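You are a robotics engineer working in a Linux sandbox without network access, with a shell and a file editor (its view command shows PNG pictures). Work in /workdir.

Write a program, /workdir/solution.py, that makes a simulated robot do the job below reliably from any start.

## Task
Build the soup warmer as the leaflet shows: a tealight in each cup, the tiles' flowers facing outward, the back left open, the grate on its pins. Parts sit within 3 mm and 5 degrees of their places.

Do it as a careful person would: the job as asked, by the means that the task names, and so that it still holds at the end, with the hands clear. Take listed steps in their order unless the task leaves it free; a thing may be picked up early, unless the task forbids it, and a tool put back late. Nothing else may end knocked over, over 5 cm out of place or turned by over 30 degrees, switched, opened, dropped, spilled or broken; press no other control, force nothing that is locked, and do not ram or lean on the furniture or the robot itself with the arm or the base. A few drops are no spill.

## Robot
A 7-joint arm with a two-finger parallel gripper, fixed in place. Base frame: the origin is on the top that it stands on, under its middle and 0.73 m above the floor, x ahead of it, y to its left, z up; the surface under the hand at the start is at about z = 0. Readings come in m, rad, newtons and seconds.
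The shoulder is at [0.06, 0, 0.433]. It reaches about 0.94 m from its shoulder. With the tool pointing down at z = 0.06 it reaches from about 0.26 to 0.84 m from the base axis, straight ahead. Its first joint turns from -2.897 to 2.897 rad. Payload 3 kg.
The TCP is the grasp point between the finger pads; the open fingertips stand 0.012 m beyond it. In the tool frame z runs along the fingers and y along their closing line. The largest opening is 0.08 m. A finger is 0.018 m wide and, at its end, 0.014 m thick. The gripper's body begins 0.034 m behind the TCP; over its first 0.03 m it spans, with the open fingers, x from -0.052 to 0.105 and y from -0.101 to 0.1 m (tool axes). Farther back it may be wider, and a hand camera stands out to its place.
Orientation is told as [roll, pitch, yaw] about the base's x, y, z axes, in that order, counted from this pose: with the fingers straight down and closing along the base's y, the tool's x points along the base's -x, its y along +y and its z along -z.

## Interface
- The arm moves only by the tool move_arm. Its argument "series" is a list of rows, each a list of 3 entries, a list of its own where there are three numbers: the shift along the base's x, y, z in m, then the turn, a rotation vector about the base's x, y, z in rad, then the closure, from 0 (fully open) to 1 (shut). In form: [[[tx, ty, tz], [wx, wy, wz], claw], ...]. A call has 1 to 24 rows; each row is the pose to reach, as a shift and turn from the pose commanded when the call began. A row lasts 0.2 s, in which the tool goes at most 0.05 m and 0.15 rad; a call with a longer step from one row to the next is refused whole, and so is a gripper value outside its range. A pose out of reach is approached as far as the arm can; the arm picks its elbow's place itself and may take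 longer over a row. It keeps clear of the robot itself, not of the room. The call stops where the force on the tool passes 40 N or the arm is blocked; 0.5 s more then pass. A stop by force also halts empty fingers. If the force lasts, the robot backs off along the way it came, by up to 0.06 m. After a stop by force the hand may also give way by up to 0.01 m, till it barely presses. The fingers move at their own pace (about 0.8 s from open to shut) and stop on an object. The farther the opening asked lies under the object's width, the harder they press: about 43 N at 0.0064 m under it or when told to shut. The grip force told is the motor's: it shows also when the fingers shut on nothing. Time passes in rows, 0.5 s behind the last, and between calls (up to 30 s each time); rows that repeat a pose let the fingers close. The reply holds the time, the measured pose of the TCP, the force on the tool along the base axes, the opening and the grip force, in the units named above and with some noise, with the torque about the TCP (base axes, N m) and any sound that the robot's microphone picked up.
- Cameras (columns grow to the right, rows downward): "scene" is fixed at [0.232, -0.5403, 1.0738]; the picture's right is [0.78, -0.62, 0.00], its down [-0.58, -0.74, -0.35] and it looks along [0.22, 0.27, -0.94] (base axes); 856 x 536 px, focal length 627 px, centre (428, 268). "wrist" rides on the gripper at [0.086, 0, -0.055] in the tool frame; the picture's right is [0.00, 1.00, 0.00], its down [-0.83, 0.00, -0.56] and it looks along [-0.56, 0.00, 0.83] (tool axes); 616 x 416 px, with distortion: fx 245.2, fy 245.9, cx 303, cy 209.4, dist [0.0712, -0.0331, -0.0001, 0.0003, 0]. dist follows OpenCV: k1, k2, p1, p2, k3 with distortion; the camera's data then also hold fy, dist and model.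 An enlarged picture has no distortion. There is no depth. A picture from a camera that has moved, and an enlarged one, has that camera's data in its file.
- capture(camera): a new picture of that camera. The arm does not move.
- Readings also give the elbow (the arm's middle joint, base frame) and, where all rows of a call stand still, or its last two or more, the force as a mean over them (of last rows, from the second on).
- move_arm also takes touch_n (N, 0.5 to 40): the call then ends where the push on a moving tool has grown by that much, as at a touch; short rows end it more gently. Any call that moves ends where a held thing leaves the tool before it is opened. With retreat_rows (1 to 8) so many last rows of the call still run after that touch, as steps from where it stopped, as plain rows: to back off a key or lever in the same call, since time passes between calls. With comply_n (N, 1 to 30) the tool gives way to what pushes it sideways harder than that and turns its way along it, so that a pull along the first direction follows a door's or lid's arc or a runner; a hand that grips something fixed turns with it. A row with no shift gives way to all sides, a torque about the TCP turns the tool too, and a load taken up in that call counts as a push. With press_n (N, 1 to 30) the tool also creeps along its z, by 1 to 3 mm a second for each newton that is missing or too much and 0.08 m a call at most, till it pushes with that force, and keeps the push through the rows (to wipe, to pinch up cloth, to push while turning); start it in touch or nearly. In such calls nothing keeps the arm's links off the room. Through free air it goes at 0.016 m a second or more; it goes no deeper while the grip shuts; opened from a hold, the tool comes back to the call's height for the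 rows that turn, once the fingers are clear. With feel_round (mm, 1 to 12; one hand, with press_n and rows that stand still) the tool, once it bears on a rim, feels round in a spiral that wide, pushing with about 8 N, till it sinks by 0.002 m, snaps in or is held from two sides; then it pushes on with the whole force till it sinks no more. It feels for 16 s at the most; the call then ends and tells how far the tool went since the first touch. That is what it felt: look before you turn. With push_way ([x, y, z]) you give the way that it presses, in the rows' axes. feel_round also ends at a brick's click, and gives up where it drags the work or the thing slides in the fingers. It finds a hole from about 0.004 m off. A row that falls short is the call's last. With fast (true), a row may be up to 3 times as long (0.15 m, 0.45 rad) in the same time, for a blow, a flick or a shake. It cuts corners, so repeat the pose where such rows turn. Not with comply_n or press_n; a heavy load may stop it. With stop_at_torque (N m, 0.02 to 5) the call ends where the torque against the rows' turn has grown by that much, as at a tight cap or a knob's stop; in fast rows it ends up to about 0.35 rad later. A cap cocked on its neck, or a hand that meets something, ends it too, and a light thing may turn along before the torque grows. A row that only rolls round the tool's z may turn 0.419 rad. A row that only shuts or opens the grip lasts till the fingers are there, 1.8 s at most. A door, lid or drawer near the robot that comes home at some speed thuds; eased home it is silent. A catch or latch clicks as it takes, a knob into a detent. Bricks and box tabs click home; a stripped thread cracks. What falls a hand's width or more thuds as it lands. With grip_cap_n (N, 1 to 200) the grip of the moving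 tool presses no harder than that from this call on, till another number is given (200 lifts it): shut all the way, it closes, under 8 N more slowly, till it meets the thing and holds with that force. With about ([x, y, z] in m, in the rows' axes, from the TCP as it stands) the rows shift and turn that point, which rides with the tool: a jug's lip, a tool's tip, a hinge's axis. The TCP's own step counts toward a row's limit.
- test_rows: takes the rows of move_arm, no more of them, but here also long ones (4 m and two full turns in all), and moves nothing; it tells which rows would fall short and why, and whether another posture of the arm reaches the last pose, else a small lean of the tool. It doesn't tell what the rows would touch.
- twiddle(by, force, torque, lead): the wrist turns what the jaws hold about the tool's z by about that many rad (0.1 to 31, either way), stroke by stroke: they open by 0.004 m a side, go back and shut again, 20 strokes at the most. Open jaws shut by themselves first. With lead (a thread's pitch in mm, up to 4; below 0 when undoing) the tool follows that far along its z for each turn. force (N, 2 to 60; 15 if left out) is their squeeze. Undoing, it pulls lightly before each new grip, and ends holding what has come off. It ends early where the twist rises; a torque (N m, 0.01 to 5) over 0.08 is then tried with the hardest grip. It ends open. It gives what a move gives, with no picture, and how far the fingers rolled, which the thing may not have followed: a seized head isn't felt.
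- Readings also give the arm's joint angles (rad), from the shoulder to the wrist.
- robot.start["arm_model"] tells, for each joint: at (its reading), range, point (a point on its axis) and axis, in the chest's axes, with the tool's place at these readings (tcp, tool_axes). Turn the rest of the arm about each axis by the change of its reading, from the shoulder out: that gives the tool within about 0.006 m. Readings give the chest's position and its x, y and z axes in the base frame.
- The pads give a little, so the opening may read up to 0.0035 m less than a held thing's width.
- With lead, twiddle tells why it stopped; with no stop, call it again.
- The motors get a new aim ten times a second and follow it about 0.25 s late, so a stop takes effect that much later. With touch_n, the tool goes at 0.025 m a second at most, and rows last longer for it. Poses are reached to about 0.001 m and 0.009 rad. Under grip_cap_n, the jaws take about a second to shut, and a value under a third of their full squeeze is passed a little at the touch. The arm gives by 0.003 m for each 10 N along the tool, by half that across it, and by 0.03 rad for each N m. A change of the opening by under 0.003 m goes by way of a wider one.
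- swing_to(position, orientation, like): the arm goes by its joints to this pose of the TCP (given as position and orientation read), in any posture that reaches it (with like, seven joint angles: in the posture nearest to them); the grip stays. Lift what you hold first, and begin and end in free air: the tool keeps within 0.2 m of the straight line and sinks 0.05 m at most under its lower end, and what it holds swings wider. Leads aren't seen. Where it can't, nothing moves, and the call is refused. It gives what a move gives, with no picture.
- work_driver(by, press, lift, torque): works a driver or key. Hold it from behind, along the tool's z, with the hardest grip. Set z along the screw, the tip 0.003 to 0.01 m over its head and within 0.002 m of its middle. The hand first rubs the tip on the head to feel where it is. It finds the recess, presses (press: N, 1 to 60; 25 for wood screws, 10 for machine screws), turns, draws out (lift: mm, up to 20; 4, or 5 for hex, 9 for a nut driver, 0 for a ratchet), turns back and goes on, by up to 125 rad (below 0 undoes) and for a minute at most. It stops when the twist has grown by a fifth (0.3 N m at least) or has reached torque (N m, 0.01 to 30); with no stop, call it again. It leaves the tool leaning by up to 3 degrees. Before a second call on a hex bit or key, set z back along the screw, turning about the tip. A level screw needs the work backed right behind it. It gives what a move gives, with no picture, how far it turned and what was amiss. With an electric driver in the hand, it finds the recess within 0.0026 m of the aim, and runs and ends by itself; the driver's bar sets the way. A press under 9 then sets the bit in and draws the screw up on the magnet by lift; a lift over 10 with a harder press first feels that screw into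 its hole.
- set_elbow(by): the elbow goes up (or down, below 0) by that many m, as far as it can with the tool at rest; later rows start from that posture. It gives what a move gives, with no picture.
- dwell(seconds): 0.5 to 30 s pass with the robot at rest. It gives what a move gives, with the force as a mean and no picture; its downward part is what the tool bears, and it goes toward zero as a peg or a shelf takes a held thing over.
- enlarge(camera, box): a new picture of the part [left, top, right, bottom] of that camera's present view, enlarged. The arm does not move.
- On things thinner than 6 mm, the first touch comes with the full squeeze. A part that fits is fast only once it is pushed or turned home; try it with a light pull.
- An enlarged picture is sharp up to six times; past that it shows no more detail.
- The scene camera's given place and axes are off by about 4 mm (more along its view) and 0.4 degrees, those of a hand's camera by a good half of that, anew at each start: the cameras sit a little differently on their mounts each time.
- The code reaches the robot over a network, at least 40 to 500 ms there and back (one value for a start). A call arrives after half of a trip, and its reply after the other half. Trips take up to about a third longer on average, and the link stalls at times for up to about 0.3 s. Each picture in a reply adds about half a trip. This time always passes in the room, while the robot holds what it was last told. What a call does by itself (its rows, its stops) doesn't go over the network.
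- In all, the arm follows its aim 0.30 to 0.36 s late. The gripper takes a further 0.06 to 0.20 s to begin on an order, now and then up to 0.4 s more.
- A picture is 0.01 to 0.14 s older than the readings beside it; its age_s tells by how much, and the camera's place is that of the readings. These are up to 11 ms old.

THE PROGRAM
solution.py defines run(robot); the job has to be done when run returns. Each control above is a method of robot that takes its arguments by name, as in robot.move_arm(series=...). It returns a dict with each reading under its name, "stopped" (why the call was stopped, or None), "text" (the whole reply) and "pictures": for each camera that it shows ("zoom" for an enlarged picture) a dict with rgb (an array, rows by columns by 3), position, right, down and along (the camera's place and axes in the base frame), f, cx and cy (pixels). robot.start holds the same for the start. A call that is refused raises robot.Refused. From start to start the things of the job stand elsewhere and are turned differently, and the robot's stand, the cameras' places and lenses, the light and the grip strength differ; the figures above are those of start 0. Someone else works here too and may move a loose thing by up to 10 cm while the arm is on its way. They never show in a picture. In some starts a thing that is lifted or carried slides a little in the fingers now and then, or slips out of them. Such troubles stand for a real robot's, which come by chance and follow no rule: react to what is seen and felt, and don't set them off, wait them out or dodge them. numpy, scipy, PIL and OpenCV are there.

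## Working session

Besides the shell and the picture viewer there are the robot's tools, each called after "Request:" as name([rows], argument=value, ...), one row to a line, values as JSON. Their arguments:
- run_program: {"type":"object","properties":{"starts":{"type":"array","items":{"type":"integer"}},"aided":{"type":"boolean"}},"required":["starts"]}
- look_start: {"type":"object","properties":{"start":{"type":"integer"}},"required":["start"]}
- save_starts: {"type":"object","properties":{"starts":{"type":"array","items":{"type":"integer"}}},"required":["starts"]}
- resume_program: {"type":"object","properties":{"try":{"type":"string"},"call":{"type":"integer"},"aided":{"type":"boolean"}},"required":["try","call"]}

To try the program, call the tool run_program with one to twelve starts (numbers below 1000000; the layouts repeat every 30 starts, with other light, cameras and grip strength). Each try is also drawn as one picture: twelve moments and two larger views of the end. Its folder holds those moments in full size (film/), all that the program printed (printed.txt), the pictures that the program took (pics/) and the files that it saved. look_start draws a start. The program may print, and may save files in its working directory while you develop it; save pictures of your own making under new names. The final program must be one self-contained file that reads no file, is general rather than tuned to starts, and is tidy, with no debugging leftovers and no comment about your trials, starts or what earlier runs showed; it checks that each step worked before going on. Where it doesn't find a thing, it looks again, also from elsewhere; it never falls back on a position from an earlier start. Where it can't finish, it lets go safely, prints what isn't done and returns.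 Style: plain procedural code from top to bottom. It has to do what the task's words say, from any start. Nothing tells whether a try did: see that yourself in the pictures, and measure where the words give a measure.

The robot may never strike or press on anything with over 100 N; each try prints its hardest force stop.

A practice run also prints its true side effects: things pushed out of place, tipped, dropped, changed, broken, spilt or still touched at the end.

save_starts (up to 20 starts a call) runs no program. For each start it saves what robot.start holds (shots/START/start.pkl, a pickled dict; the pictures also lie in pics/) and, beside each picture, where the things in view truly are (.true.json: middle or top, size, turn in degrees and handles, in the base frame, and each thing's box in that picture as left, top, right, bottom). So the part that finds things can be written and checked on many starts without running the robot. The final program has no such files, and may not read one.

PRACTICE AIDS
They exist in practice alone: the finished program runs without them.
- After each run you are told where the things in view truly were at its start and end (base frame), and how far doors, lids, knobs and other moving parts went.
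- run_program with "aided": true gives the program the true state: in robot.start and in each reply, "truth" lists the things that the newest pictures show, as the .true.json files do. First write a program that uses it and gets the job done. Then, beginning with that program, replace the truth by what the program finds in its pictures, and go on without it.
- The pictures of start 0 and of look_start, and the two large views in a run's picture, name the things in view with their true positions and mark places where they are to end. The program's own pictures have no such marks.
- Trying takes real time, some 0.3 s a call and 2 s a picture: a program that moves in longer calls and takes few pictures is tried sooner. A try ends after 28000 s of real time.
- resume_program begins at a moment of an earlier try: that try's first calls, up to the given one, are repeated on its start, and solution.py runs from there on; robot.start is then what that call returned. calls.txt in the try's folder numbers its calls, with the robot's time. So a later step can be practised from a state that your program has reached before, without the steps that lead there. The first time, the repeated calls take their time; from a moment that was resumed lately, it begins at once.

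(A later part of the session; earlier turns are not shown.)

```bash
cd /workdir; cat src/1_geometry.py src/2_vision.py
```

```text
"""Builds the soup warmer: cups, tealights, posts, tiles, grate, in the leaflet's order.

Parts are found by their colours in the hand camera's pictures and measured by fitting their
edges. Each is looked at again before it is gripped, in the fingers before it is put in, and in
its place afterwards. Lengths are in metres, and poses are 4 x 4 matrices. A part's frame is at its
middle; the hand's frame is at the TCP, with z toward the wrist and x away from the camera.
"""
import cv2
import numpy as np
from scipy import ndimage
from scipy.spatial.transform import Rotation

MM = 0.001
DEG = np.pi / 180
world = {}


# ---------------------------------------------------------------- poses

def frame(place=(0, 0, 0), yaw=0.0, pitch=0.0, roll=0.0):
    pose = np.eye(4)
    pose[:3, :3] = Rotation.from_euler("xyz", [roll, pitch, yaw]).as_matrix()
    pose[:3, 3] = place
    return pose


def nudge(step):
    """The pose made of a shift and a rotation vector; rows of them give as many poses."""
    pose = np.tile(np.eye(4), (*step.shape[:-1], 1, 1))
    pose[..., :3, :3] = Rotation.from_rotvec(step[..., 3:6]).as_matrix()
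    pose[..., :3, 3] = step[..., :3]
    return pose


def shifted(pose, x=0.0, y=0.0, z=0.0):
    moved = pose.copy()
    moved[..., :3, 3] += (x, y, z)
    return moved


def turned(pose, turn):
    """A pose turned on the spot by a rotation vector in the base axes."""
    moved = pose.copy()
    moved[:3, :3] = Rotation.from_rotvec(turn).as_matrix() @ pose[:3, :3]
    return moved


def difference(target, pose):
    """The shift and the rotation vector, in the base axes, that lead from pose to target."""
    turn = Rotation.from_matrix(target[:3, :3] @ pose[:3, :3].T).as_rotvec()
    return target[:3, 3] - pose[:3, 3], turn


def apply(pose, points):
    return np.asarray(points) @ pose[:3, :3].T + pose[:3, 3]


def heading(pose):
    return np.arctan2(-pose[..., 0, 1], pose[..., 1, 1])


def tilt(pose):
    return np.arccos(np.clip(pose[..., 2, 2], -1, 1))


def apart(first, second):
    return np.linalg.norm(first[:3, 3] - second[:3, 3])


def askew(first, second):
    return np.linalg.norm(difference(first, second)[1])


def unit(vectors):
    return vectors / (np.linalg.norm(vectors, axis=-1, keepdims=True) + 1e-12)


inv = np.linalg.inv


# ---------------------------------------------------------------- shapes (given in mm)

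def box(x, y, z):
    """A solid: its middle, its half sizes and whether it is round."""
    spans = np.array([x, y, z], float) * MM
    return spans.mean(1), np.abs(spans[:, 1] - spans[:, 0]) / 2, False


def cylinder(radius, z):
    return box((-radius, radius), (-radius, radius), z)[:2] + (True,)


def ring(count):
    angles = np.arange(count) * 2 * np.pi / count
    return np.c_[np.cos(angles), np.sin(angles), np.zeros(count)]


def corners(solid):
    middle, half, is_round = solid
    plan = ring(16) if is_round else np.array([[1, 1, 0], [-1, 1, 0], [-1, -1, 0], [1, -1, 0]])
    return middle + half * np.vstack([plan + [0, 0, 1], plan - [0, 0, 1]])


def within(solids, points):
    inside = np.zeros(len(points), bool)
    for middle, half, is_round in solids:
        local = np.abs(points - middle) / half
        inside |= (local < 1).all(1) & (not is_round or np.hypot(local[:, 0], local[:, 1]) < 1)
    return inside


def edge_samples(points, tangents, first, second, bevel):
    """Rows of point, tangent, the normals of the two faces that meet there, and edge radius."""
    columns = np.broadcast_arrays(points, tangents, first, second)
    return np.c_[np.hstack(columns), np.full(len(points), bevel * MM)]


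def circle_edges(middle, radius, count, up=1, side=1, bevel=0.0):
    """The rim of a round body (side 1), or a line on a flat face (side 0)."""
    out, face = ring(count), np.array([0.0, 0.0, up])
    return edge_samples((np.array(middle) + radius * out) * MM, np.cross(face, out), face,
                        out if side else face, bevel)


def rectangle_edges(middle, half, spacing):
    """The outline of a rectangle on a face that looks up."""
    points = corners((np.array(middle) * MM, np.array([*half, 0]) * MM, False))[:4]
    lines = []
    for start, end in zip(points, np.roll(points, 1, 0)):
        count = max(2, round(np.linalg.norm(end - start) / MM / spacing))
        along = (np.arange(count)[:, None] + 1) / (count + 1)
        lines.append(edge_samples(start + along * (end - start), unit(end - start),
                                  [0, 0, 1], [0, 0, 1], 0))
    return np.vstack(lines)


def box_edges(solids, spacing, bevel, least=3):
    """The outer edges of a body made of boxes."""
    lines, axes = [], np.eye(3)
    for middle, half, _ in solids:
        for axis in range(3):
            count = max(least, round(2 * half[axis] / MM / spacing))
            along = (2 * (np.arange(count)[:, None] + 1) / (count + 1) - 1) * axes[axis]
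            for first in (axes[axis - 1], -axes[axis - 1]):
                for second in (axes[axis - 2], -axes[axis - 2]):
                    points = middle + half * (along + first + second)
                    seam = within(solids, points + 0.1 * MM * (first - second))
                    seam |= within(solids, points + 0.1 * MM * (second - first))
                    lines.append(edge_samples(points, axes[axis], first, second, bevel)[~seam])
    return np.vstack(lines)


def skin(solids, spacing):
    """Samples of a body's surface: rows of point and outward normal, as long as the area it stands for."""
    rows = []
    for middle, half, is_round in solids:
        counts = np.ceil(2 * half / MM / spacing).astype(int)
        for normal in np.vstack([np.eye(3), -np.eye(3)]):
            steps = [[side] if side else (2 * np.arange(count) + 1) / count - 1
                     for side, count in zip(normal, counts)]
            grid = np.stack(np.meshgrid(*steps), -1).reshape(-1, 3)
            normals = np.tile(normal * 4 * half[normal == 0].prod() / len(grid), (len(grid), 1))
            if is_round and not normal[2]:
                grid[:, :2] = unit(grid[:, :2])
                normals = grid * [1, 1, 0] * np.linalg.norm(normals[0]) * np.pi / 4
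            points = middle + half * grid
            outer = ~within(solids, points + 0.1 * MM * unit(normals))
            outer &= within(solids, points - 0.1 * MM * unit(normals))
            rows.append(np.c_[points, normals][outer])
    return np.vstack(rows)


def top_of(samples):
    return samples[samples[:, 5] > 0]


def tile_skin():
    """A tile is beige but for its face, which is white with pink flowers."""
    samples = skin(TILE, 5.6)
    face = samples[:, 4] < 0
    bloom = np.any([np.hypot(samples[:, 0] / MM - x, samples[:, 2] / MM) < radius for x, radius in FLOWERS], 0)
    return dict(pink=samples[face & bloom] * [1, 1, 1, 3, 3, 3], glaze=samples[face & ~bloom],
                beige=samples[~face])


def posed_edges(pose, edges):
    directions = edges[:, 3:12].reshape(-1, 3) @ pose[:3, :3].T
    return np.c_[apply(pose, edges[:, :3]), directions.reshape(-1, 9), edges[:, 12]]


SIGNS = [(-1, -1), (1, -1), (1, 1), (-1, 1)]
SOCKETS = [(65 * x, 65 * y) for x, y in SIGNS]
RECESSES = [(-28, 0), (28, 0)]
LABEL = (0, -75.6, 11.2)
FLOWERS = [(-31, 9), (0, 13), (31, 9)]
TILE_FACE = frame((0, -2 * MM, 0), roll=90 * DEG)

BASE = [box((-82.5, 82.5), (-82.5, 82.5), (-11, 11))]
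CUP = [cylinder(22.2, (-9, 9))]
TEALIGHT = [cylinder(19, (-8, 8))]
POST = [box((2.5 * x, 10 * x), (2.5 * y, 10 * y), (-25.5, 28.5)) for x, y in SIGNS] + [
    box((-5, 5), (-5, 5), (-25.5, 28.5)), box((-7, 7), (-7, 7), (-35.3, -25.5)),
    cylinder(3.5, (28.5, 36.5))]
TILE = [box((-59.5, 59.5), (-2, 2), (-25, 25))]
GRATE = [box(x, (-57, 57), (-4.5, 4.5)) for x in ((-74, -57), (-36, -28), (-4, 4), (28, 36), (57, 74))] + [
    box((-74, 74), (57 * side, 74 * side), (-4.5, 4.5)) for side in (-1, 1)]

# For each kind: its solids, half size, how many turns about its z look alike, how many the kit
# holds, its skin by colours, and its edges.
KINDS = {
    "base": dict(
        solids=BASE, half=(82.5, 82.5, 11), alike=4, count=1,
        skin=dict(slate=top_of(skin(BASE, 9))),
        edges=np.vstack([box_edges(BASE, 7, 0.7), rectangle_edges(LABEL, (25.2, 4.6), 5)]
                        + [rectangle_edges((x, y, 10.8), (7.4, 7.4), 3) for x, y in SOCKETS])),
    "cup": dict(
        solids=CUP, half=(22.2, 22.2, 9), alike=24, count=2,
        skin=dict(gold=skin(CUP, 4.5)),
        edges=np.vstack([circle_edges((0, 0, 9), 22.2, 60, bevel=0.3),
                         circle_edges((0, 0, -7.5), 22.2, 60, up=-1, bevel=0.3)])),
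    "tealight": dict(
        solids=TEALIGHT, half=(19, 19, 8), alike=24, count=2,
        skin=dict(white=top_of(skin(TEALIGHT, 3))),
        edges=np.vstack([circle_edges((0, 0, 8), 19, 60, bevel=0.3),
                         circle_edges((0, 0, -8), 19, 40, up=-1, bevel=0.8)])),
    "post": dict(
        solids=POST, half=(10, 10, 36.5), alike=4, count=4,
        skin=dict(copper=skin([box((-10, 10), (-10, 10), (-25.5, 28.5))] + POST[-2:], 4.5)),
        edges=box_edges(POST[:-1], 2.5, 0.3)),
    "tile": dict(
        solids=TILE, half=(59.5, 2, 25), alike=1, count=3,
        skin=tile_skin(),
        edges=np.vstack([box_edges([box((-59.5, 59.5), (-2.1, 2.1), (-25, 25))], 6, 0.4, least=9)] + [
            posed_edges(TILE_FACE, circle_edges((x, 0, 0), 0.33 * radius, 12, side=0))
            for x, radius in FLOWERS])),
    "grate": dict(
        solids=GRATE, half=(74, 74, 4.5), alike=2, count=1,
        skin=dict(black=skin(GRATE, 9)),
        edges=box_edges(GRATE, 5, 0.3)),
}
ROUND = ("cup", "tealight")

# Where the parts belong, in the frame of the base and in the leaflet's order.
SLOTS = {
    "cup": [frame((x * MM, y * MM, 15.5 * MM)) for x, y in RECESSES],
    "tealight": [frame((x * MM, y * MM, 24 * MM)) for x, y in RECESSES],
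    "post": [frame((x * MM, y * MM, 36.5 * MM)) for x, y in SOCKETS],
    "tile": [frame(yaw=yaw * DEG) @ frame((0, -65 * MM, 36 * MM)) for yaw in (0, 90, -90)],
    "grate": [frame((0, 0, 69.5 * MM))],
}


def extent(kind, margin=0.0):
    return corners((0, np.array(KINDS[kind]["half"]) * MM + margin, kind in ROUND))


def alike(kind, pose):
    """All poses that look like this one. A tile looks the same with its other long edge up."""
    if kind == "tile":
        return [pose, pose @ frame(pitch=np.pi)]
    count = KINDS[kind]["alike"]
    return [pose @ frame(yaw=k * 2 * np.pi / count) for k in range(count)]


def height_under(kind, pose):
    """How far a part reaches below its middle."""
    half, up = np.array(KINDS[kind]["half"]) * MM, np.abs(pose[..., 2, :3])
    if kind in ROUND:
        return half[0] * np.hypot(up[..., 0], up[..., 1]) + half[2] * up[..., 2]
    return up @ half


def levelled(kind, pose):
    """The nearest pose in which a part rests squarely on one of its sides."""
    up = pose[2, :3]
    side = np.eye(3)[np.abs(up).argmax()] * np.sign(up)
    if kind in ROUND and not side[2]:
        side = unit(up * [1, 1, 0])
    axis = pose[:3, :3] @ np.cross(side, up)
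    return turned(pose, unit(axis) * np.arcsin(np.linalg.norm(axis)))


def finger_solids(gap):
    inner = gap / MM / 2
    return [box((-width, width), (side * inner, side * (inner + thickness)), z)
            for side in (-1, 1)
            for width, thickness, z in ((9, 14.5, (-12, 6)), (10, 21, (6, 20)), (11, 27, (20, 36)))]


HAND = [box((-19, 19), (-103, 103), (34, 44)), box((-24, 24), (-103, 103), (44, 60)),
        box((-32, 32), (-103, 103), (60, 105)), box((30, 54), (-24, 24), (45, 88)),
        box((-105, -75), (-20, 20), (48, 66)), box((-113, -30), (-20, 20), (64, 98)),
        cylinder(48, (105, 200))]
PALM = box((-17, 17), (-100, 100), (35.5, 100))
PLINTH = box((-195, 153), (-136, 216), (0, 101))
ROBOT = [box((-195, 153), (-136, 216), (68, 101)), box((-70, 160), (-100, 100), (101, 330))]


# ---------------------------------------------------------------- pictures

def given_camera(picture):
    pose = np.eye(4)
    pose[:3] = np.array([picture[key] for key in ("right", "down", "along", "position")]).T
    pose[:3, :3] = Rotation.from_matrix(pose[:3, :3]).as_matrix()
    return pose


def learn_lens(picture):
    world["lens"] = dict(f=picture["f"], centre=np.array([picture["cx"], picture["cy"]]),
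                         size=np.array(picture["rgb"].shape[1::-1]),
                         hand_in_camera=inv(given_camera(picture)) @ world["hand"])


def make_view(picture):
    """A picture without distortion, with its camera's pose and the pixels that show the table."""
    rgb, f, centre = picture["rgb"], picture["f"], np.array([picture["cx"], picture["cy"]]) - 0.5
    covered = np.zeros(rgb.shape[:2], np.uint8)
    if "dist" in picture:
        lens = np.array([[f, 0, centre[0]], [0, picture["fy"], centre[1]], [0, 0, 1]])
        plain = np.array([[f, 0, centre[0]], [0, f, centre[1]], [0, 0, 1]])
        maps = cv2.initUndistortRectifyMap(lens, np.array(picture["dist"], float), None, plain,
                                           rgb.shape[1::-1], cv2.CV_32FC1)
        rgb = cv2.remap(rgb, *maps, cv2.INTER_CUBIC, borderMode=cv2.BORDER_REPLICATE)
        covered = cv2.remap(covered, *maps, cv2.INTER_NEAREST, borderValue=1)
    given = given_camera(picture)
    lab = cv2.cvtColor(rgb.astype(np.float32) / 255, cv2.COLOR_RGB2Lab)
    logs = np.log(cv2.GaussianBlur(rgb.astype(np.float32), (0, 0), 0.7) + 6)
    view = dict(given=given, f=f, centre=centre, size=np.array(rgb.shape[1::-1]), gap=world["gap"],
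                hand=given @ world["lens"]["hand_in_camera"], lab=cv2.GaussianBlur(lab, (0, 0), 0.8),
                tones=np.dstack([-np.diff(logs, axis=2), logs.mean(2)]))
    for solid in ROBOT:
        paint_solid(covered, view, np.eye(4), solid)
    view["inside"] = cv2.dilate(covered, np.ones((5, 5), np.uint8)) == 0
    for solid in finger_solids(view["gap"]) + HAND[:2]:
        paint_solid(covered, view, view["hand"], solid)
    if world["held"]:
        for solid in KINDS[world["held"]["kind"]]["solids"]:
            paint_solid(covered, view, world["held"]["pose"], solid)
    view["open"] = cv2.dilate(covered, np.ones((7, 7), np.uint8)) == 0
    return view


def camera_of(view):
    return view["given"] @ world["mount"]


def project(view, points, camera=None):
    camera = camera_of(view) if camera is None else camera
    local = (np.asarray(points) - camera[:3, 3]) @ camera[:3, :3]
    return view["centre"] + view["f"] * local[..., :2] / np.maximum(local[..., 2:], MM)


def pixels_per_metre(view, point):
    camera = camera_of(view)
    return view["f"] / max((point - camera[:3, 3]) @ camera[:3, 2], MM)


def paint(image, points, value):
    hull = cv2.convexHull(np.round(np.clip(points, -1e4, 1e4) * 16).astype(np.int32))
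    cv2.fillConvexPoly(image, hull, value, cv2.LINE_8, 4)


def paint_solid(image, view, pose, solid):
    """Paints what a solid covers in a picture; what lies behind the camera is cut off."""
    camera, points = camera_of(view), apply(pose, corners(solid))
< truncated lines 366-558 >
...eps = np.arange(-np.ceil(reach) - 1, np.ceil(reach) + 1.1, 0.5)
    line = pixels[:, None] + steps[:, None] * normal[:, None]
    profile = sum(sample(view["lab"], line + k * along[:, None]) for k in (-1.5, 0, 1.5)) / 3
    slope = np.linalg.norm((profile[:, 2:] - profile[:, :-2]) * [1, 1.6, 1.6], axis=2)
    before, here, after = slope[:, :-2], slope[:, 1:-1], slope[:, 2:]
    peaks = np.where((here >= before) & (here >= after), here, 0)
    best = np.argmax(peaks * np.exp(-(steps[2:-2] / reach) ** 2), axis=1)
    before, here, after, strength = (a[np.arange(len(best)), best] for a in (before, here, after, peaks))
    offset = steps[2:-2][best] + 0.25 * np.clip((before - after) / (before - 2 * here + after - 1e-9), -1, 1)
    return pixels + offset[:, None] * normal, normal, strength


def fit(part, views, pose, sigma, reach=3 * MM, pivot=None):
    """Moves a pose until the part's edges meet those in the pictures.

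    sigma tells how far it may be off, along and about the axes of pivot; with six more entries the
    camera's mount is fitted too. Gives the pose and the share of its outline that is seen there.
    """
    pivot = frame(pose[:3, 3]) if pivot is None else pivot
    local, mount, sigma = inv(pivot) @ pose, world["mount"], np.array(sigma)
    step, share = np.zeros(len(sigma)), 0.0

    def current(step):
        return pivot @ nudge(step) @ local, mount @ nudge(step[6:]) if len(step) > 6 else mount

    def misses(step):
        pose, seat = current(step)
        return np.concatenate([((project(view, apply(pose, points), view["given"] @ seat) - pixels) * normal).sum(1)
                               for view, points, pixels, normal, *_ in matches])

    for stage, shrink in enumerate((1, 1, 0.6, 0.35, 0.2, 0.1, 0.1)):
        pose, world["mount"] = current(step)
        if stage in (0, 2, 5):
            edges = [visible_edges(part, pose, view) for view in views]
        matches = []
        for view, (points, tangents, outline) in zip(views, edges):
            if len(points):
                scale = pixels_per_metre(view, pose[:3, 3])
                span = max(2.0, shrink * reach * scale, 0.5 * MM * scale)
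                pixels, normal, strength = match_edges(view, apply(pose, points), tangents @ pose[:3, :3].T, span)
                worth = 40 / max(len(points), 50) / (0.7 ** 2 + (0.2 * MM * scale) ** 2)
                trust = worth * np.clip(strength / 3 - 0.2, 0, 1) * np.where(outline, 1, 0.3)
                matches.append((view, points, pixels, normal, strength, outline, trust,
                                np.full(len(points), span)))
        if not matches:
            break
        strength, outline, trust, span = map(np.concatenate, list(zip(*matches))[4:])
        miss = misses(step)
        slopes = np.array([misses(step + 1e-5 * axis) - miss for axis in np.eye(len(step))]).T / 1e-5
        change = np.zeros(len(step))
        for _ in range(5):
            weight = trust / (1 + ((miss + slopes @ change) / (0.25 * span)) ** 2)
            normal_matrix = slopes.T @ (weight[:, None] * slopes) + np.diag(sigma ** -2.0)
            change = -np.linalg.solve(normal_matrix, slopes.T @ (weight * miss) + step / sigma ** 2)
        step = step + change
        good = (np.abs(miss + slopes @ change) < 0.5 * span) & (strength > 1.5)
        share = good[outline].sum() / max(outline.sum(), 25)
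    pose, world["mount"] = current(step)
    return pose, share


def views_of(views, place, radius):
    """The pictures that show something of the surroundings of a place."""
    around = place + radius * np.vstack([ring(8), ring(8) / 2])[None]
    return [view for view in views if sample(view["open"], project(view, around)).mean() > 0.2]


def colour_maps(part, views, place, colours=None):
    """For each picture and each colour of a part: where it shows near a place, and where it could."""
    kind, maps = part["kind"], []
    for view in views:
        eye, covered = camera_of(view)[:3, 3], np.zeros(view["open"].shape, np.uint8)
        for other in world["parts"]:
            nearer = np.linalg.norm(other["pose"][:3, 3] - eye) < np.linalg.norm(place - eye)
            if other is not part and (other["kind"] == kind or nearer and other["kind"] in ("post", "tile")):
                paint(covered, project(view, apply(other["pose"], extent(other["kind"]))), 1)
        clear = view["open"] & (covered == 0)
        if kind == "base":
            clear &= shows(view, "slate") | ~shows(view, "foreign")
        blur = np.clip(1.2 * MM * pixels_per_metre(view, place), 0.5, 12)
        for colour, samples in KINDS[kind]["skin"].items():
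            shown = np.any([shows(view, name) for name in colours or [colour]], axis=0) & clear
            layers = cv2.GaussianBlur(np.dstack([shown, clear]).astype(np.float32), (0, 0), blur)
            maps.append((view, np.linalg.norm(place - eye), samples.astype(np.float32), layers))
    return maps


def coverage(maps, poses):
    """For each pose, the areas of the part's skin that show its colour, are in sight, and face a camera."""
    areas = np.zeros((3, len(poses)))
    for view, distance, samples, layers in maps:
        local = (inv(camera_of(view)) @ poses)[:, :3].astype(np.float32)
        points = local[:, :, :3] @ samples[:, :3].T + local[:, :, 3:]
        pixels = points[:, :2] * (view["f"] / np.maximum(points[:, 2:], MM))
        found = sample(layers, pixels.transpose(0, 2, 1) + view["centre"].astype(np.float32))
        away = local[:, None, :, 3] / np.linalg.norm(local[:, None, :, 3], axis=2, keepdims=True) ** 3
        facing = np.maximum(-(away @ local[:, :, :3])[:, 0] @ samples[:, 3:].T, 0) * distance ** 2
        areas += [(facing * found[..., 0]).sum(1), (facing * found[..., 1]).sum(1), facing.sum(1)]
    return areas


def agreement(maps, poses):
    shown, in_sight, _ = coverage(maps, poses)
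    return 2 * shown - in_sight


def colour_share(part, views, pose, colours=None):
    """The share of a part's place in the pictures that shows its colour, or nan if out of sight."""
    shown, in_sight, facing = coverage(colour_maps(part, views, pose[:3, 3], colours), pose[None])[:, 0]
    return shown / in_sight if in_sight * len(views) > 0.4 * facing else np.nan


def search(kind, maps, poses, spread):
    """Of these poses and others that stray from the best by less and less, the one that agrees best."""
    for shrink in 0.75 ** np.arange(12 if spread[3] else 6):
        poses[:, 2, 3] = np.maximum(poses[:, 2, 3], height_under(kind, poses) - MM)
        best = poses[np.argsort(-agreement(maps, poses))[:40 if spread[3] else 12]]
        poses = np.repeat(best, 20, axis=0)
        steps = world["chance"].normal(size=(len(poses), 6)) * spread * shrink
        poses[:, :3, :3] = nudge(steps)[:, :3, :3] @ poses[:, :3, :3]
        poses[:, :3, 3] += steps[:, :3]
        poses[::20] = best
    return best[0]


def scattered(kind, turns, near, radius, count):
    """Poses with these turns, strewn about a place and set down on the table, a mat or the base."""
    poses = np.array(turns)[world["chance"].integers(len(turns), size=count)]
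    offsets = unit(world["chance"].normal(size=(count, 2))) * np.sqrt(world["chance"].random((count, 1)))
    poses[:, :2, 3] = near[:2] + radius * offsets
    ground = lookup(world["ground"], poses[:, :3, 3])
    for part in parts_of("base") if kind != "base" else ():
        ground[within(BASE, apply(inv(part["pose"]), poses[:, :3, 3]) * [1, 1, 0])] = 22 * MM
    poses[:, 2, 3] = ground + height_under(kind, poses) + (8 * MM * (ground > 0) if kind == "grate" else 0)
    return poses


def usual_turns(kind):
    turns = [frame(yaw=yaw * DEG) for yaw in range(0, 360 // KINDS[kind]["alike"], 3)]
    if kind == "post":
        turns += [frame(yaw=yaw * DEG, pitch=90 * DEG) for yaw in range(0, 360, 3)]
    return turns[:1] if kind in ROUND else turns


def is_level(kind, pose):
    return askew(levelled(kind, pose), pose) < 3.5 * DEG


def fit_resting(part, views, pose, reach=3 * MM):
    """Fits a part that rests on something. Gives its pose and how well edges and colours agree."""
    kind = part["kind"]
    if is_level(kind, pose):
        pose, lean = levelled(kind, pose), 0.05 * DEG if kind == "base" else 0.5 * DEG
    else:
        lean = 3 * DEG
    rise = 0.05 * MM if kind == "base" else 2 * MM if len(views) > 1 else 0.7 * MM
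    pose, share = fit(part, views, pose, [reach, reach, rise, lean, lean, 5 * DEG], reach)
    return pose, share + min(np.nan_to_num(colour_share(part, views, pose)), share + 0.2)


def locate(part, views, near, radius):
    """The best pose for a part near a place, be it standing, lying or leaning, and its merit."""
    kind, place = part["kind"], np.array([near[0], near[1], 20 * MM])
    close = 1 < len(views) < 5
    views = views_of(views, place, radius)
    maps, turns = colour_maps(part, views, place), usual_turns(kind)
    starts = scattered(kind, turns, near, radius, min(300 * len(turns), 3000))
    if "pose" in part:
        starts[::2] = part["pose"]
    stray = [4 * MM, 4 * MM, 2 * MM * (len(views) > 1 and kind != "base"), 0, 0, 4 * DEG]
    guesses = [search(kind, maps, starts, stray)]
    if kind == "base":
        pose = label_in_front(part, views, fit_resting(part, views, guesses[0], 8 * MM)[0])
        pose, merit = fit_resting(part, views, pose)
        return pose, merit + 0.35
    guesses += [pose for pose in seats(kind).values() if np.linalg.norm(pose[:2, 3] - near[:2]) < radius]
    results = [fit_resting(part, views, pose) for guess in guesses for pose in ends_swapped(kind, guess)]
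    if max(merit for _, merit in results) < 1.7 and close:
        turns = nudge(np.c_[np.zeros((3000, 3)), Rotation.random(3000, world["chance"]).as_rotvec()])
        starts = np.vstack([scattered(kind, turns, near, radius, 9000), guesses[0][None]])
        starts[1::3, 2, 3] += 60 * MM * world["chance"].random(3000)
        guess = search(kind, maps, starts, [5 * MM] * 3 + [12 * DEG] * 3)
        results += [(pose, merit - 0.05) for pose, merit in
                    (fit_resting(part, views, pose) for pose in ends_swapped(kind, guess))]
    return max(results, key=lambda result: result[1])


def ends_swapped(kind, pose):
    """A pose, and for a fallen post also the one that points the other way."""
    return [pose, pose @ frame(pitch=np.pi)] if kind == "post" and tilt(pose) > 0.5 else [pose]


def label_in_front(part, views, pose):
    """The base's pose, turned by right angles so that its front is where the label shows."""
    label = np.array([[[x, LABEL[1] + y, LABEL[2]] for x in range(-24, 25, 4)] for y in (-3, 0, 3)]) * MM
    poses = alike("base", pose)
    scores = [sum(sample(shows(view, "gold"), project(view, apply(pose, label))).sum() for view in views)
              - askew(pose, part.get("pose", pose)) for pose in poses]
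    return poses[np.argmax(scores)]


# ---------------------------------------------------------------- the list of parts

# The colours that give a part away: at what height and how widely they show (mm), how much they
# count, and how much of them may show on other things.
CLUES = dict(slate=(22, 36, 1, 0), black=(24, 36, 1, 0), gold=(15, 12, 1, 0), white=(21, 10, 1, 0),
             copper=(15, 6, 1, 0), pink=(28, 6, 3, 0), beige=(12, 12, 1, 0.4))


def parts_of(kind):
    return [part for part in world["parts"] if part["kind"] == kind]


def loose(kind):
    return [part for part in parts_of(kind) if part["slot"] is None and part is not world["held"]]


def missing(kind):
    return KINDS[kind]["count"] - len(parts_of(kind))


def base():
    return parts_of("base")[0]


def seats(kind):
    """The poses of the places that are still free for a kind, by their numbers."""
    taken = [part["slot"] for part in parts_of(kind)]
    return {slot: base()["pose"] @ pose for slot, pose in enumerate(SLOTS[kind]) if slot not in taken}


def take_seat(part):
    """Counts a part as built in if it was measured in a free place. Tells whether it was."""
    for slot, seat in seats(part["kind"]).items():
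        skew = min(askew(part["pose"], pose) for pose in alike(part["kind"], seat))
        if apart(part["pose"], seat) < 2.5 * MM and (tilt(part["pose"]) if part["kind"] in ROUND else skew) < 4.5 * DEG:
            part.update(slot=slot, pose=seat)
    return part["slot"] is not None


def lose(part):
    """Strikes a part off the list, and notes where to look for it."""
    world["parts"] = [other for other in world["parts"] if other is not part]
    world["lost"].append(part)


def unexplained(kind, colour, views):
    """A map of how likely a part of this kind, other than the known ones, shows a colour in each cell."""
    masks = []
    for view in views:
        known = np.zeros(view["open"].shape, np.uint8)
        for part in world["parts"]:
            if part["kind"] in (kind, "tile", "grate"):
                for solid in KINDS[part["kind"]]["solids"]:
                    paint_solid(known, view, part["pose"], solid)
            elif part["kind"] == "base" and kind == "cup":
                paint_solid(known, view, part["pose"], box((-42, 42), (-84, -70), (-11, 11)))
        masks.append(shows(view, colour) & (cv2.dilate(known, np.ones((5, 5), np.uint8)) == 0))
    height, blur, gain, floor = CLUES[colour]
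    marked, seen = votes(views, masks, height * MM)
    likely = marked / (seen + 0.3) * (cv2.dilate(world["tall"], disc(14 * MM)) == 0)
    if colour == "beige":
        likely *= world["holders"] == 0
    likely[(MAP_POINTS[..., 0] < -0.05) | (np.linalg.norm(MAP_POINTS, axis=2) > 0.98)] = 0
    paint(likely, cells(corners(PLINTH) * [0.9, 1.12, 1]), 0)
    return gain * (cv2.GaussianBlur(likely, (0, 0), blur * MM / CELL) - floor)


def discover(kind, views):
    """Adds the missing parts of a kind that the pictures show. Gives the places that stay in doubt."""
    size, doubts = 14 * MM if kind == "tile" else max(KINDS[kind]["half"][0], 18) * MM, []
    likely, tried = None, np.zeros(MAP_POINTS.shape[:2], np.uint8)
    while views and missing(kind) and len(doubts) < 4:
        if likely is None:
            likely = np.max([unexplained(kind, colour, views) for colour in KINDS[kind]["skin"] if colour in CLUES], 0)
        likely *= 1 - tried
        if likely.max() < 0.15:
            break
        near = MAP_POINTS[np.unravel_index(likely.argmax(), likely.shape)]
        paint(tried, cells(near + 1.6 * size * ring(12)[:, :2]), 1)
        part = dict(kind=kind, slot=None, failures=max([0] + [lost["failures"] for lost in world["lost"]]))
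        part["pose"], merit = locate(part, views, near, max(size, 36 * MM))
        if merit < FOUND or any(apart(part["pose"], other["pose"]) < 15 * MM for other in parts_of(kind)):
            doubts.append(near)
        else:
            world["parts"].append(part)
            likely = None
            if kind != "base":
                take_seat(part)
    return doubts
```

```bash
cd /workdir; sed -n 66,265p src/2_vision.py
```

```text
def paint_solid(image, view, pose, solid):
    """Paints what a solid covers in a picture; what lies behind the camera is cut off."""
    camera, points = camera_of(view), apply(pose, corners(solid))
    depth = (points - camera[:3, 3]) @ camera[:3, 2] - 20 * MM
    front, back = depth > 0, depth <= 0
    if front.any():
        share = depth[front, None] / (depth[front, None] - depth[back])
        cuts = points[front, None] + share[..., None] * (points[back] - points[front, None])
        paint(image, project(view, np.vstack([points[front], cuts.reshape(-1, 3)])), 1)


def sample(image, pixels):
    """The image's values at these pixels (rows by columns by 2), 0 outside it."""
    pixels = np.clip(pixels, -1e4, 1e4).astype(np.float32)
    return cv2.remap(image.astype(np.float32, copy=False), pixels, None, cv2.INTER_LINEAR)


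def shows(view, colour):
    """Where a picture shows a colour. Colours are told by how they differ from the table's."""
    if "colours" not in view:
        red, yellow, light = np.moveaxis(view["tones"] - world["wood"], 2, 0)
        view["colours"] = colours = dict(
            wood=(np.abs(red) < 0.06) & (np.abs(yellow) < 0.11),
            blue=(red < -0.225) & (yellow < -0.25) & (light > -1.2),
            slate=(np.abs(red + 0.18) < 0.045) & (np.abs(yellow + 0.33) < 0.07) & (light > -1.1),
            white=(np.abs(red + 0.12) < 0.055) & (np.abs(yellow + 0.21) < 0.07) & (light > -0.4),
            black=(light < -0.95) & (yellow < -0.12) & (red < 0.05),
            copper=(red - 0.45 * yellow > 0.13) & (yellow > -0.15) & (red > 0.1),
            gold=(yellow - 1.6 * red > 0.22) & (yellow > -0.1),
            pink=(red > 0.08) & (yellow < -0.25),
            glaze=(red > -0.17) & (np.abs(yellow + 0.24) < 0.08) & (light > -0.7),
            beige=(np.abs(red + 0.045) < 0.04) & (np.abs(yellow + 0.115) < 0.045))
        colours["foreign"] = ~colours["wood"] & ~colours["blue"]
    return view["colours"][colour] & view["open"]


# ---------------------------------------------------------------- the map of the table

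CELL = 2 * MM
MAP_CORNER = np.array([-0.25, -0.85])
MAP_POINTS = MAP_CORNER + CELL * np.dstack(np.meshgrid(np.arange(700), np.arange(850)))


def cells(points):
    return (np.asarray(points)[..., :2] - MAP_CORNER) / CELL


def lookup(grid, points):
    index = np.rint(cells(points)).astype(int)
    return grid[np.clip(index[..., 1], 0, grid.shape[0] - 1), np.clip(index[..., 0], 0, grid.shape[1] - 1)]


def disc(radius):
    size = 2 * round(radius / CELL) + 1
    return cv2.getStructuringElement(cv2.MORPH_ELLIPSE, (size, size))


def map_to_picture(view, height):
    """The homography from the cells of the map, at a height, to a picture's pixels."""
    lens = np.array([[view["f"], 0, view["centre"][0]], [0, view["f"], view["centre"][1]], [0, 0, 1]])
    plane = np.array([[CELL, 0, MAP_CORNER[0]], [0, CELL, MAP_CORNER[1]], [0, 0, height], [0, 0, 1]])
    return lens @ inv(camera_of(view))[:3] @ plane


def votes(views, masks, height):
    """For each cell of the map at a height: how many pictures mark it, and how many see it."""
    total = 0
    for view, mask in zip(views, masks):
        total += cv2.warpPerspective(np.dstack([mask, view["open"]]).astype(np.float32),
                                     map_to_picture(view, height), MAP_POINTS.shape[1::-1],
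                                     flags=cv2.INTER_LINEAR | cv2.WARP_INVERSE_MAP)
    return total[..., 0], total[..., 1]


def cover_tall_things(view):
    """Leaves out of a picture what may be the leaflet with its drawings, or lies off the table."""
    for height in np.arange(-10 * MM, min(0.28, camera_of(view)[2, 3] - 20 * MM), 30 * MM):
        view["open"] &= cv2.warpPerspective(world["tall"], map_to_picture(view, height), tuple(view["size"]),
                                            borderValue=1) < 0.1
    return view


def learn_wood(views):
    """The table's colour: the commonest warm one within the arm's reach."""
    ahead = MAP_POINTS[::5, ::5]
    ahead = ahead[(ahead[..., 0] > 0.2) & (np.linalg.norm(ahead, axis=2) < 0.8)]
    ahead = np.c_[ahead, np.zeros(len(ahead))][None]
    tones = np.vstack([sample(view["tones"], project(view, ahead))[sample(view["open"], project(view, ahead)) == 1]
                       for view in views])
    warmth = tones[:, 0] + tones[:, 1]
    wood = np.median(tones[warmth > np.percentile(warmth, 70)], axis=0)
    for _ in range(4):
        wood = np.median(tones[np.abs(tones[:, :2] - wood[:2]).max(1) < 0.05], axis=0)
    world["wood"] = wood


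def most(views, colours, height, radius):
    """The cells where most pictures show one of these colours, but for specks under a radius."""
    masks = [np.any([shows(view, colour) for colour in colours], axis=0) for view in views]
    marked, seen = votes(views, masks, height)
    return cv2.morphologyEx((marked > 0.5 * seen + 0.1).astype(np.uint8), cv2.MORPH_OPEN, disc(radius))


def outlines(grid):
    return sorted(cv2.findContours(grid, cv2.RETR_EXTERNAL, cv2.CHAIN_APPROX_SIMPLE)[0], key=cv2.contourArea)[::-1]


def map_mats(views):
    blue, mats = most(views, ["blue"], 8 * MM, 2 * MM), np.zeros(MAP_POINTS.shape[:2], np.uint8)
    near_blue = cv2.dilate(blue, disc(30 * MM)) & most(views, ["blue", "black"], 8 * MM, 0)
    joined = cv2.morphologyEx(blue | near_blue, cv2.MORPH_OPEN, disc(6 * MM))
    for outline in outlines(cv2.morphologyEx(joined, cv2.MORPH_CLOSE, disc(8 * MM)))[:2]:
        if cv2.contourArea(cv2.convexHull(outline)) * CELL ** 2 > 0.02:
            paint(mats, cv2.boxPoints(cv2.minAreaRect(outline)), 1)
    world["ground"] = mats * np.float32(8 * MM)


def map_holders(views):
    """The low wooden holders on the mats."""
    wood = most(views, ["wood"], 19 * MM, 0) & cv2.erode((world["ground"] > 0).astype(np.uint8), disc(8 * MM))
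    world["holders"] = cv2.dilate(wood, disc(2 * MM)) * np.float32(21 * MM)


def map_tall_things(views):
    """All that lies off the table, and whatever large thing stands on it, is kept clear of."""
    table = most(views, ["wood"], 0, 12 * MM) | (world["ground"] > 0)
    for part in parts_of("base"):
        paint(table, cells(apply(part["pose"], 1.3 * corners(BASE[0]))), 1)
    paint(table, cells(1.15 * corners(PLINTH)), 1)
    top = np.zeros_like(table)
    paint(top, outlines(cv2.morphologyEx(table, cv2.MORPH_CLOSE, disc(10 * MM)))[0][:, 0], 1)
    other = (1 - top) | ((1 - table) & most(views, ["foreign"], 0, 0))
    tall = cv2.morphologyEx(cv2.morphologyEx(other, cv2.MORPH_CLOSE, disc(4 * MM)), cv2.MORPH_OPEN, disc(50 * MM))
    world["tall"] = (cv2.dilate(tall, disc(22 * MM)) & other) * np.float32(0.28)


# ---------------------------------------------------------------- fitting a part to pictures

# A part counts as found where the shares of its outline and of its colour that show add up to this.
FOUND = 1.25


def hidden(points, eye, pose, solids):
    """Which points have one of these solids between them and the eye."""
    back = inv(pose)
    points, eye = apply(back, points), apply(back, eye)
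    ray = eye - points + 1e-9
    covered = np.zeros(len(points), bool)
    for middle, half, is_round in solids:
        start = points - middle
        low, high = (-half - start) / ray, (half - start) / ray
        near, far = np.minimum(low, high).max(1), np.maximum(low, high).min(1)
        if is_round:
            a, b = (ray[:, :2] ** 2).sum(1), (ray[:, :2] * start[:, :2]).sum(1)
            root = np.sqrt(np.maximum(b * b - a * ((start[:, :2] ** 2).sum(1) - half[0] ** 2), 0))
            near, far = np.maximum(near, (-b - root) / a), np.minimum(far, (root - b) / a)
        covered |= (near < far) & (far > 0) & (near < 1)
    return covered


def visible_edges(part, pose, view):
    """The edge samples that a picture should show: points and tangents, and which are outlines."""
    model, eye = KINDS[part["kind"]], camera_of(view)[:3, 3]
    edges = posed_edges(pose, model["edges"])
    points, tangents, first, second, bevel = np.split(edges, [3, 6, 9, 12], axis=1)
    sight = unit(eye - points)
    facing = np.c_[(first * sight).sum(1), (second * sight).sum(1)]
    flat = (first * second).sum(1) > 0.5
    sheer = (facing.min(1) < 0.03) | flat
    across = unit(np.cross(tangents, sight))
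    across *= np.sign((across * (first + second)).sum(1))[:, None]
    shown = points + bevel * (np.where(sheer[:, None], across, unit(first + second)) - first - second)
    behind = points + across * 2 / pixels_per_metre(view, pose[:3, 3]) - 0.2 * sight
    outline = flat | sheer & ~hidden(behind, eye, pose, model["solids"])
    pixels = project(view, shown)
    keep = (facing.max(1) > np.where(flat, 0.3, 0.02)) & (np.abs((tangents * sight).sum(1)) < 0.95)
    keep &= ((pixels > 6) & (pixels < view["size"] - 7)).all(1)
    keep &= sample(view["inside"], pixels[None])[0] > 0.99
    if part["kind"] in ("base", "grate"):
        keep &= outline
    probe = points + 0.4 * MM * (first + second)
    keep &= ~hidden(probe, eye, pose, model["solids"])
    keep &= ~hidden(probe + 0.5 * MM * sight, eye, view["hand"], finger_solids(view["gap"] + MM) + [PALM])
    for other in world["parts"]:
        if other is not part and apart(other["pose"], pose) < 0.2:
            keep &= ~hidden(probe, eye, other["pose"], KINDS[other["kind"]]["solids"])
    back = inv(pose)
    return apply(back, shown[keep]), tangents[keep] @ back[:3, :3].T, outline[keep]


def match_edges(view, points, tangents, reach):
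    """For each sample the clearest edge within reach across it: its pixel, normal and strength."""
    pixels = project(view, points)
    along = unit(project(view, points + 0.1 * MM * tangents) - pixels)
    normal = along[:, ::-1] * [-1, 1]
    steps = np.arange(-np.ceil(reach) - 1, np.ceil(reach) + 1.1, 0.5)
    line = pixels[:, None] + steps[:, None] * normal[:, None]
    profile = sum(sample(view["lab"], line + k * along[:, None]) for k in (-1.5, 0, 1.5)) / 3
    slope = np.linalg.norm((profile[:, 2:] - profile[:, :-2]) * [1, 1.6, 1.6], axis=2)
```

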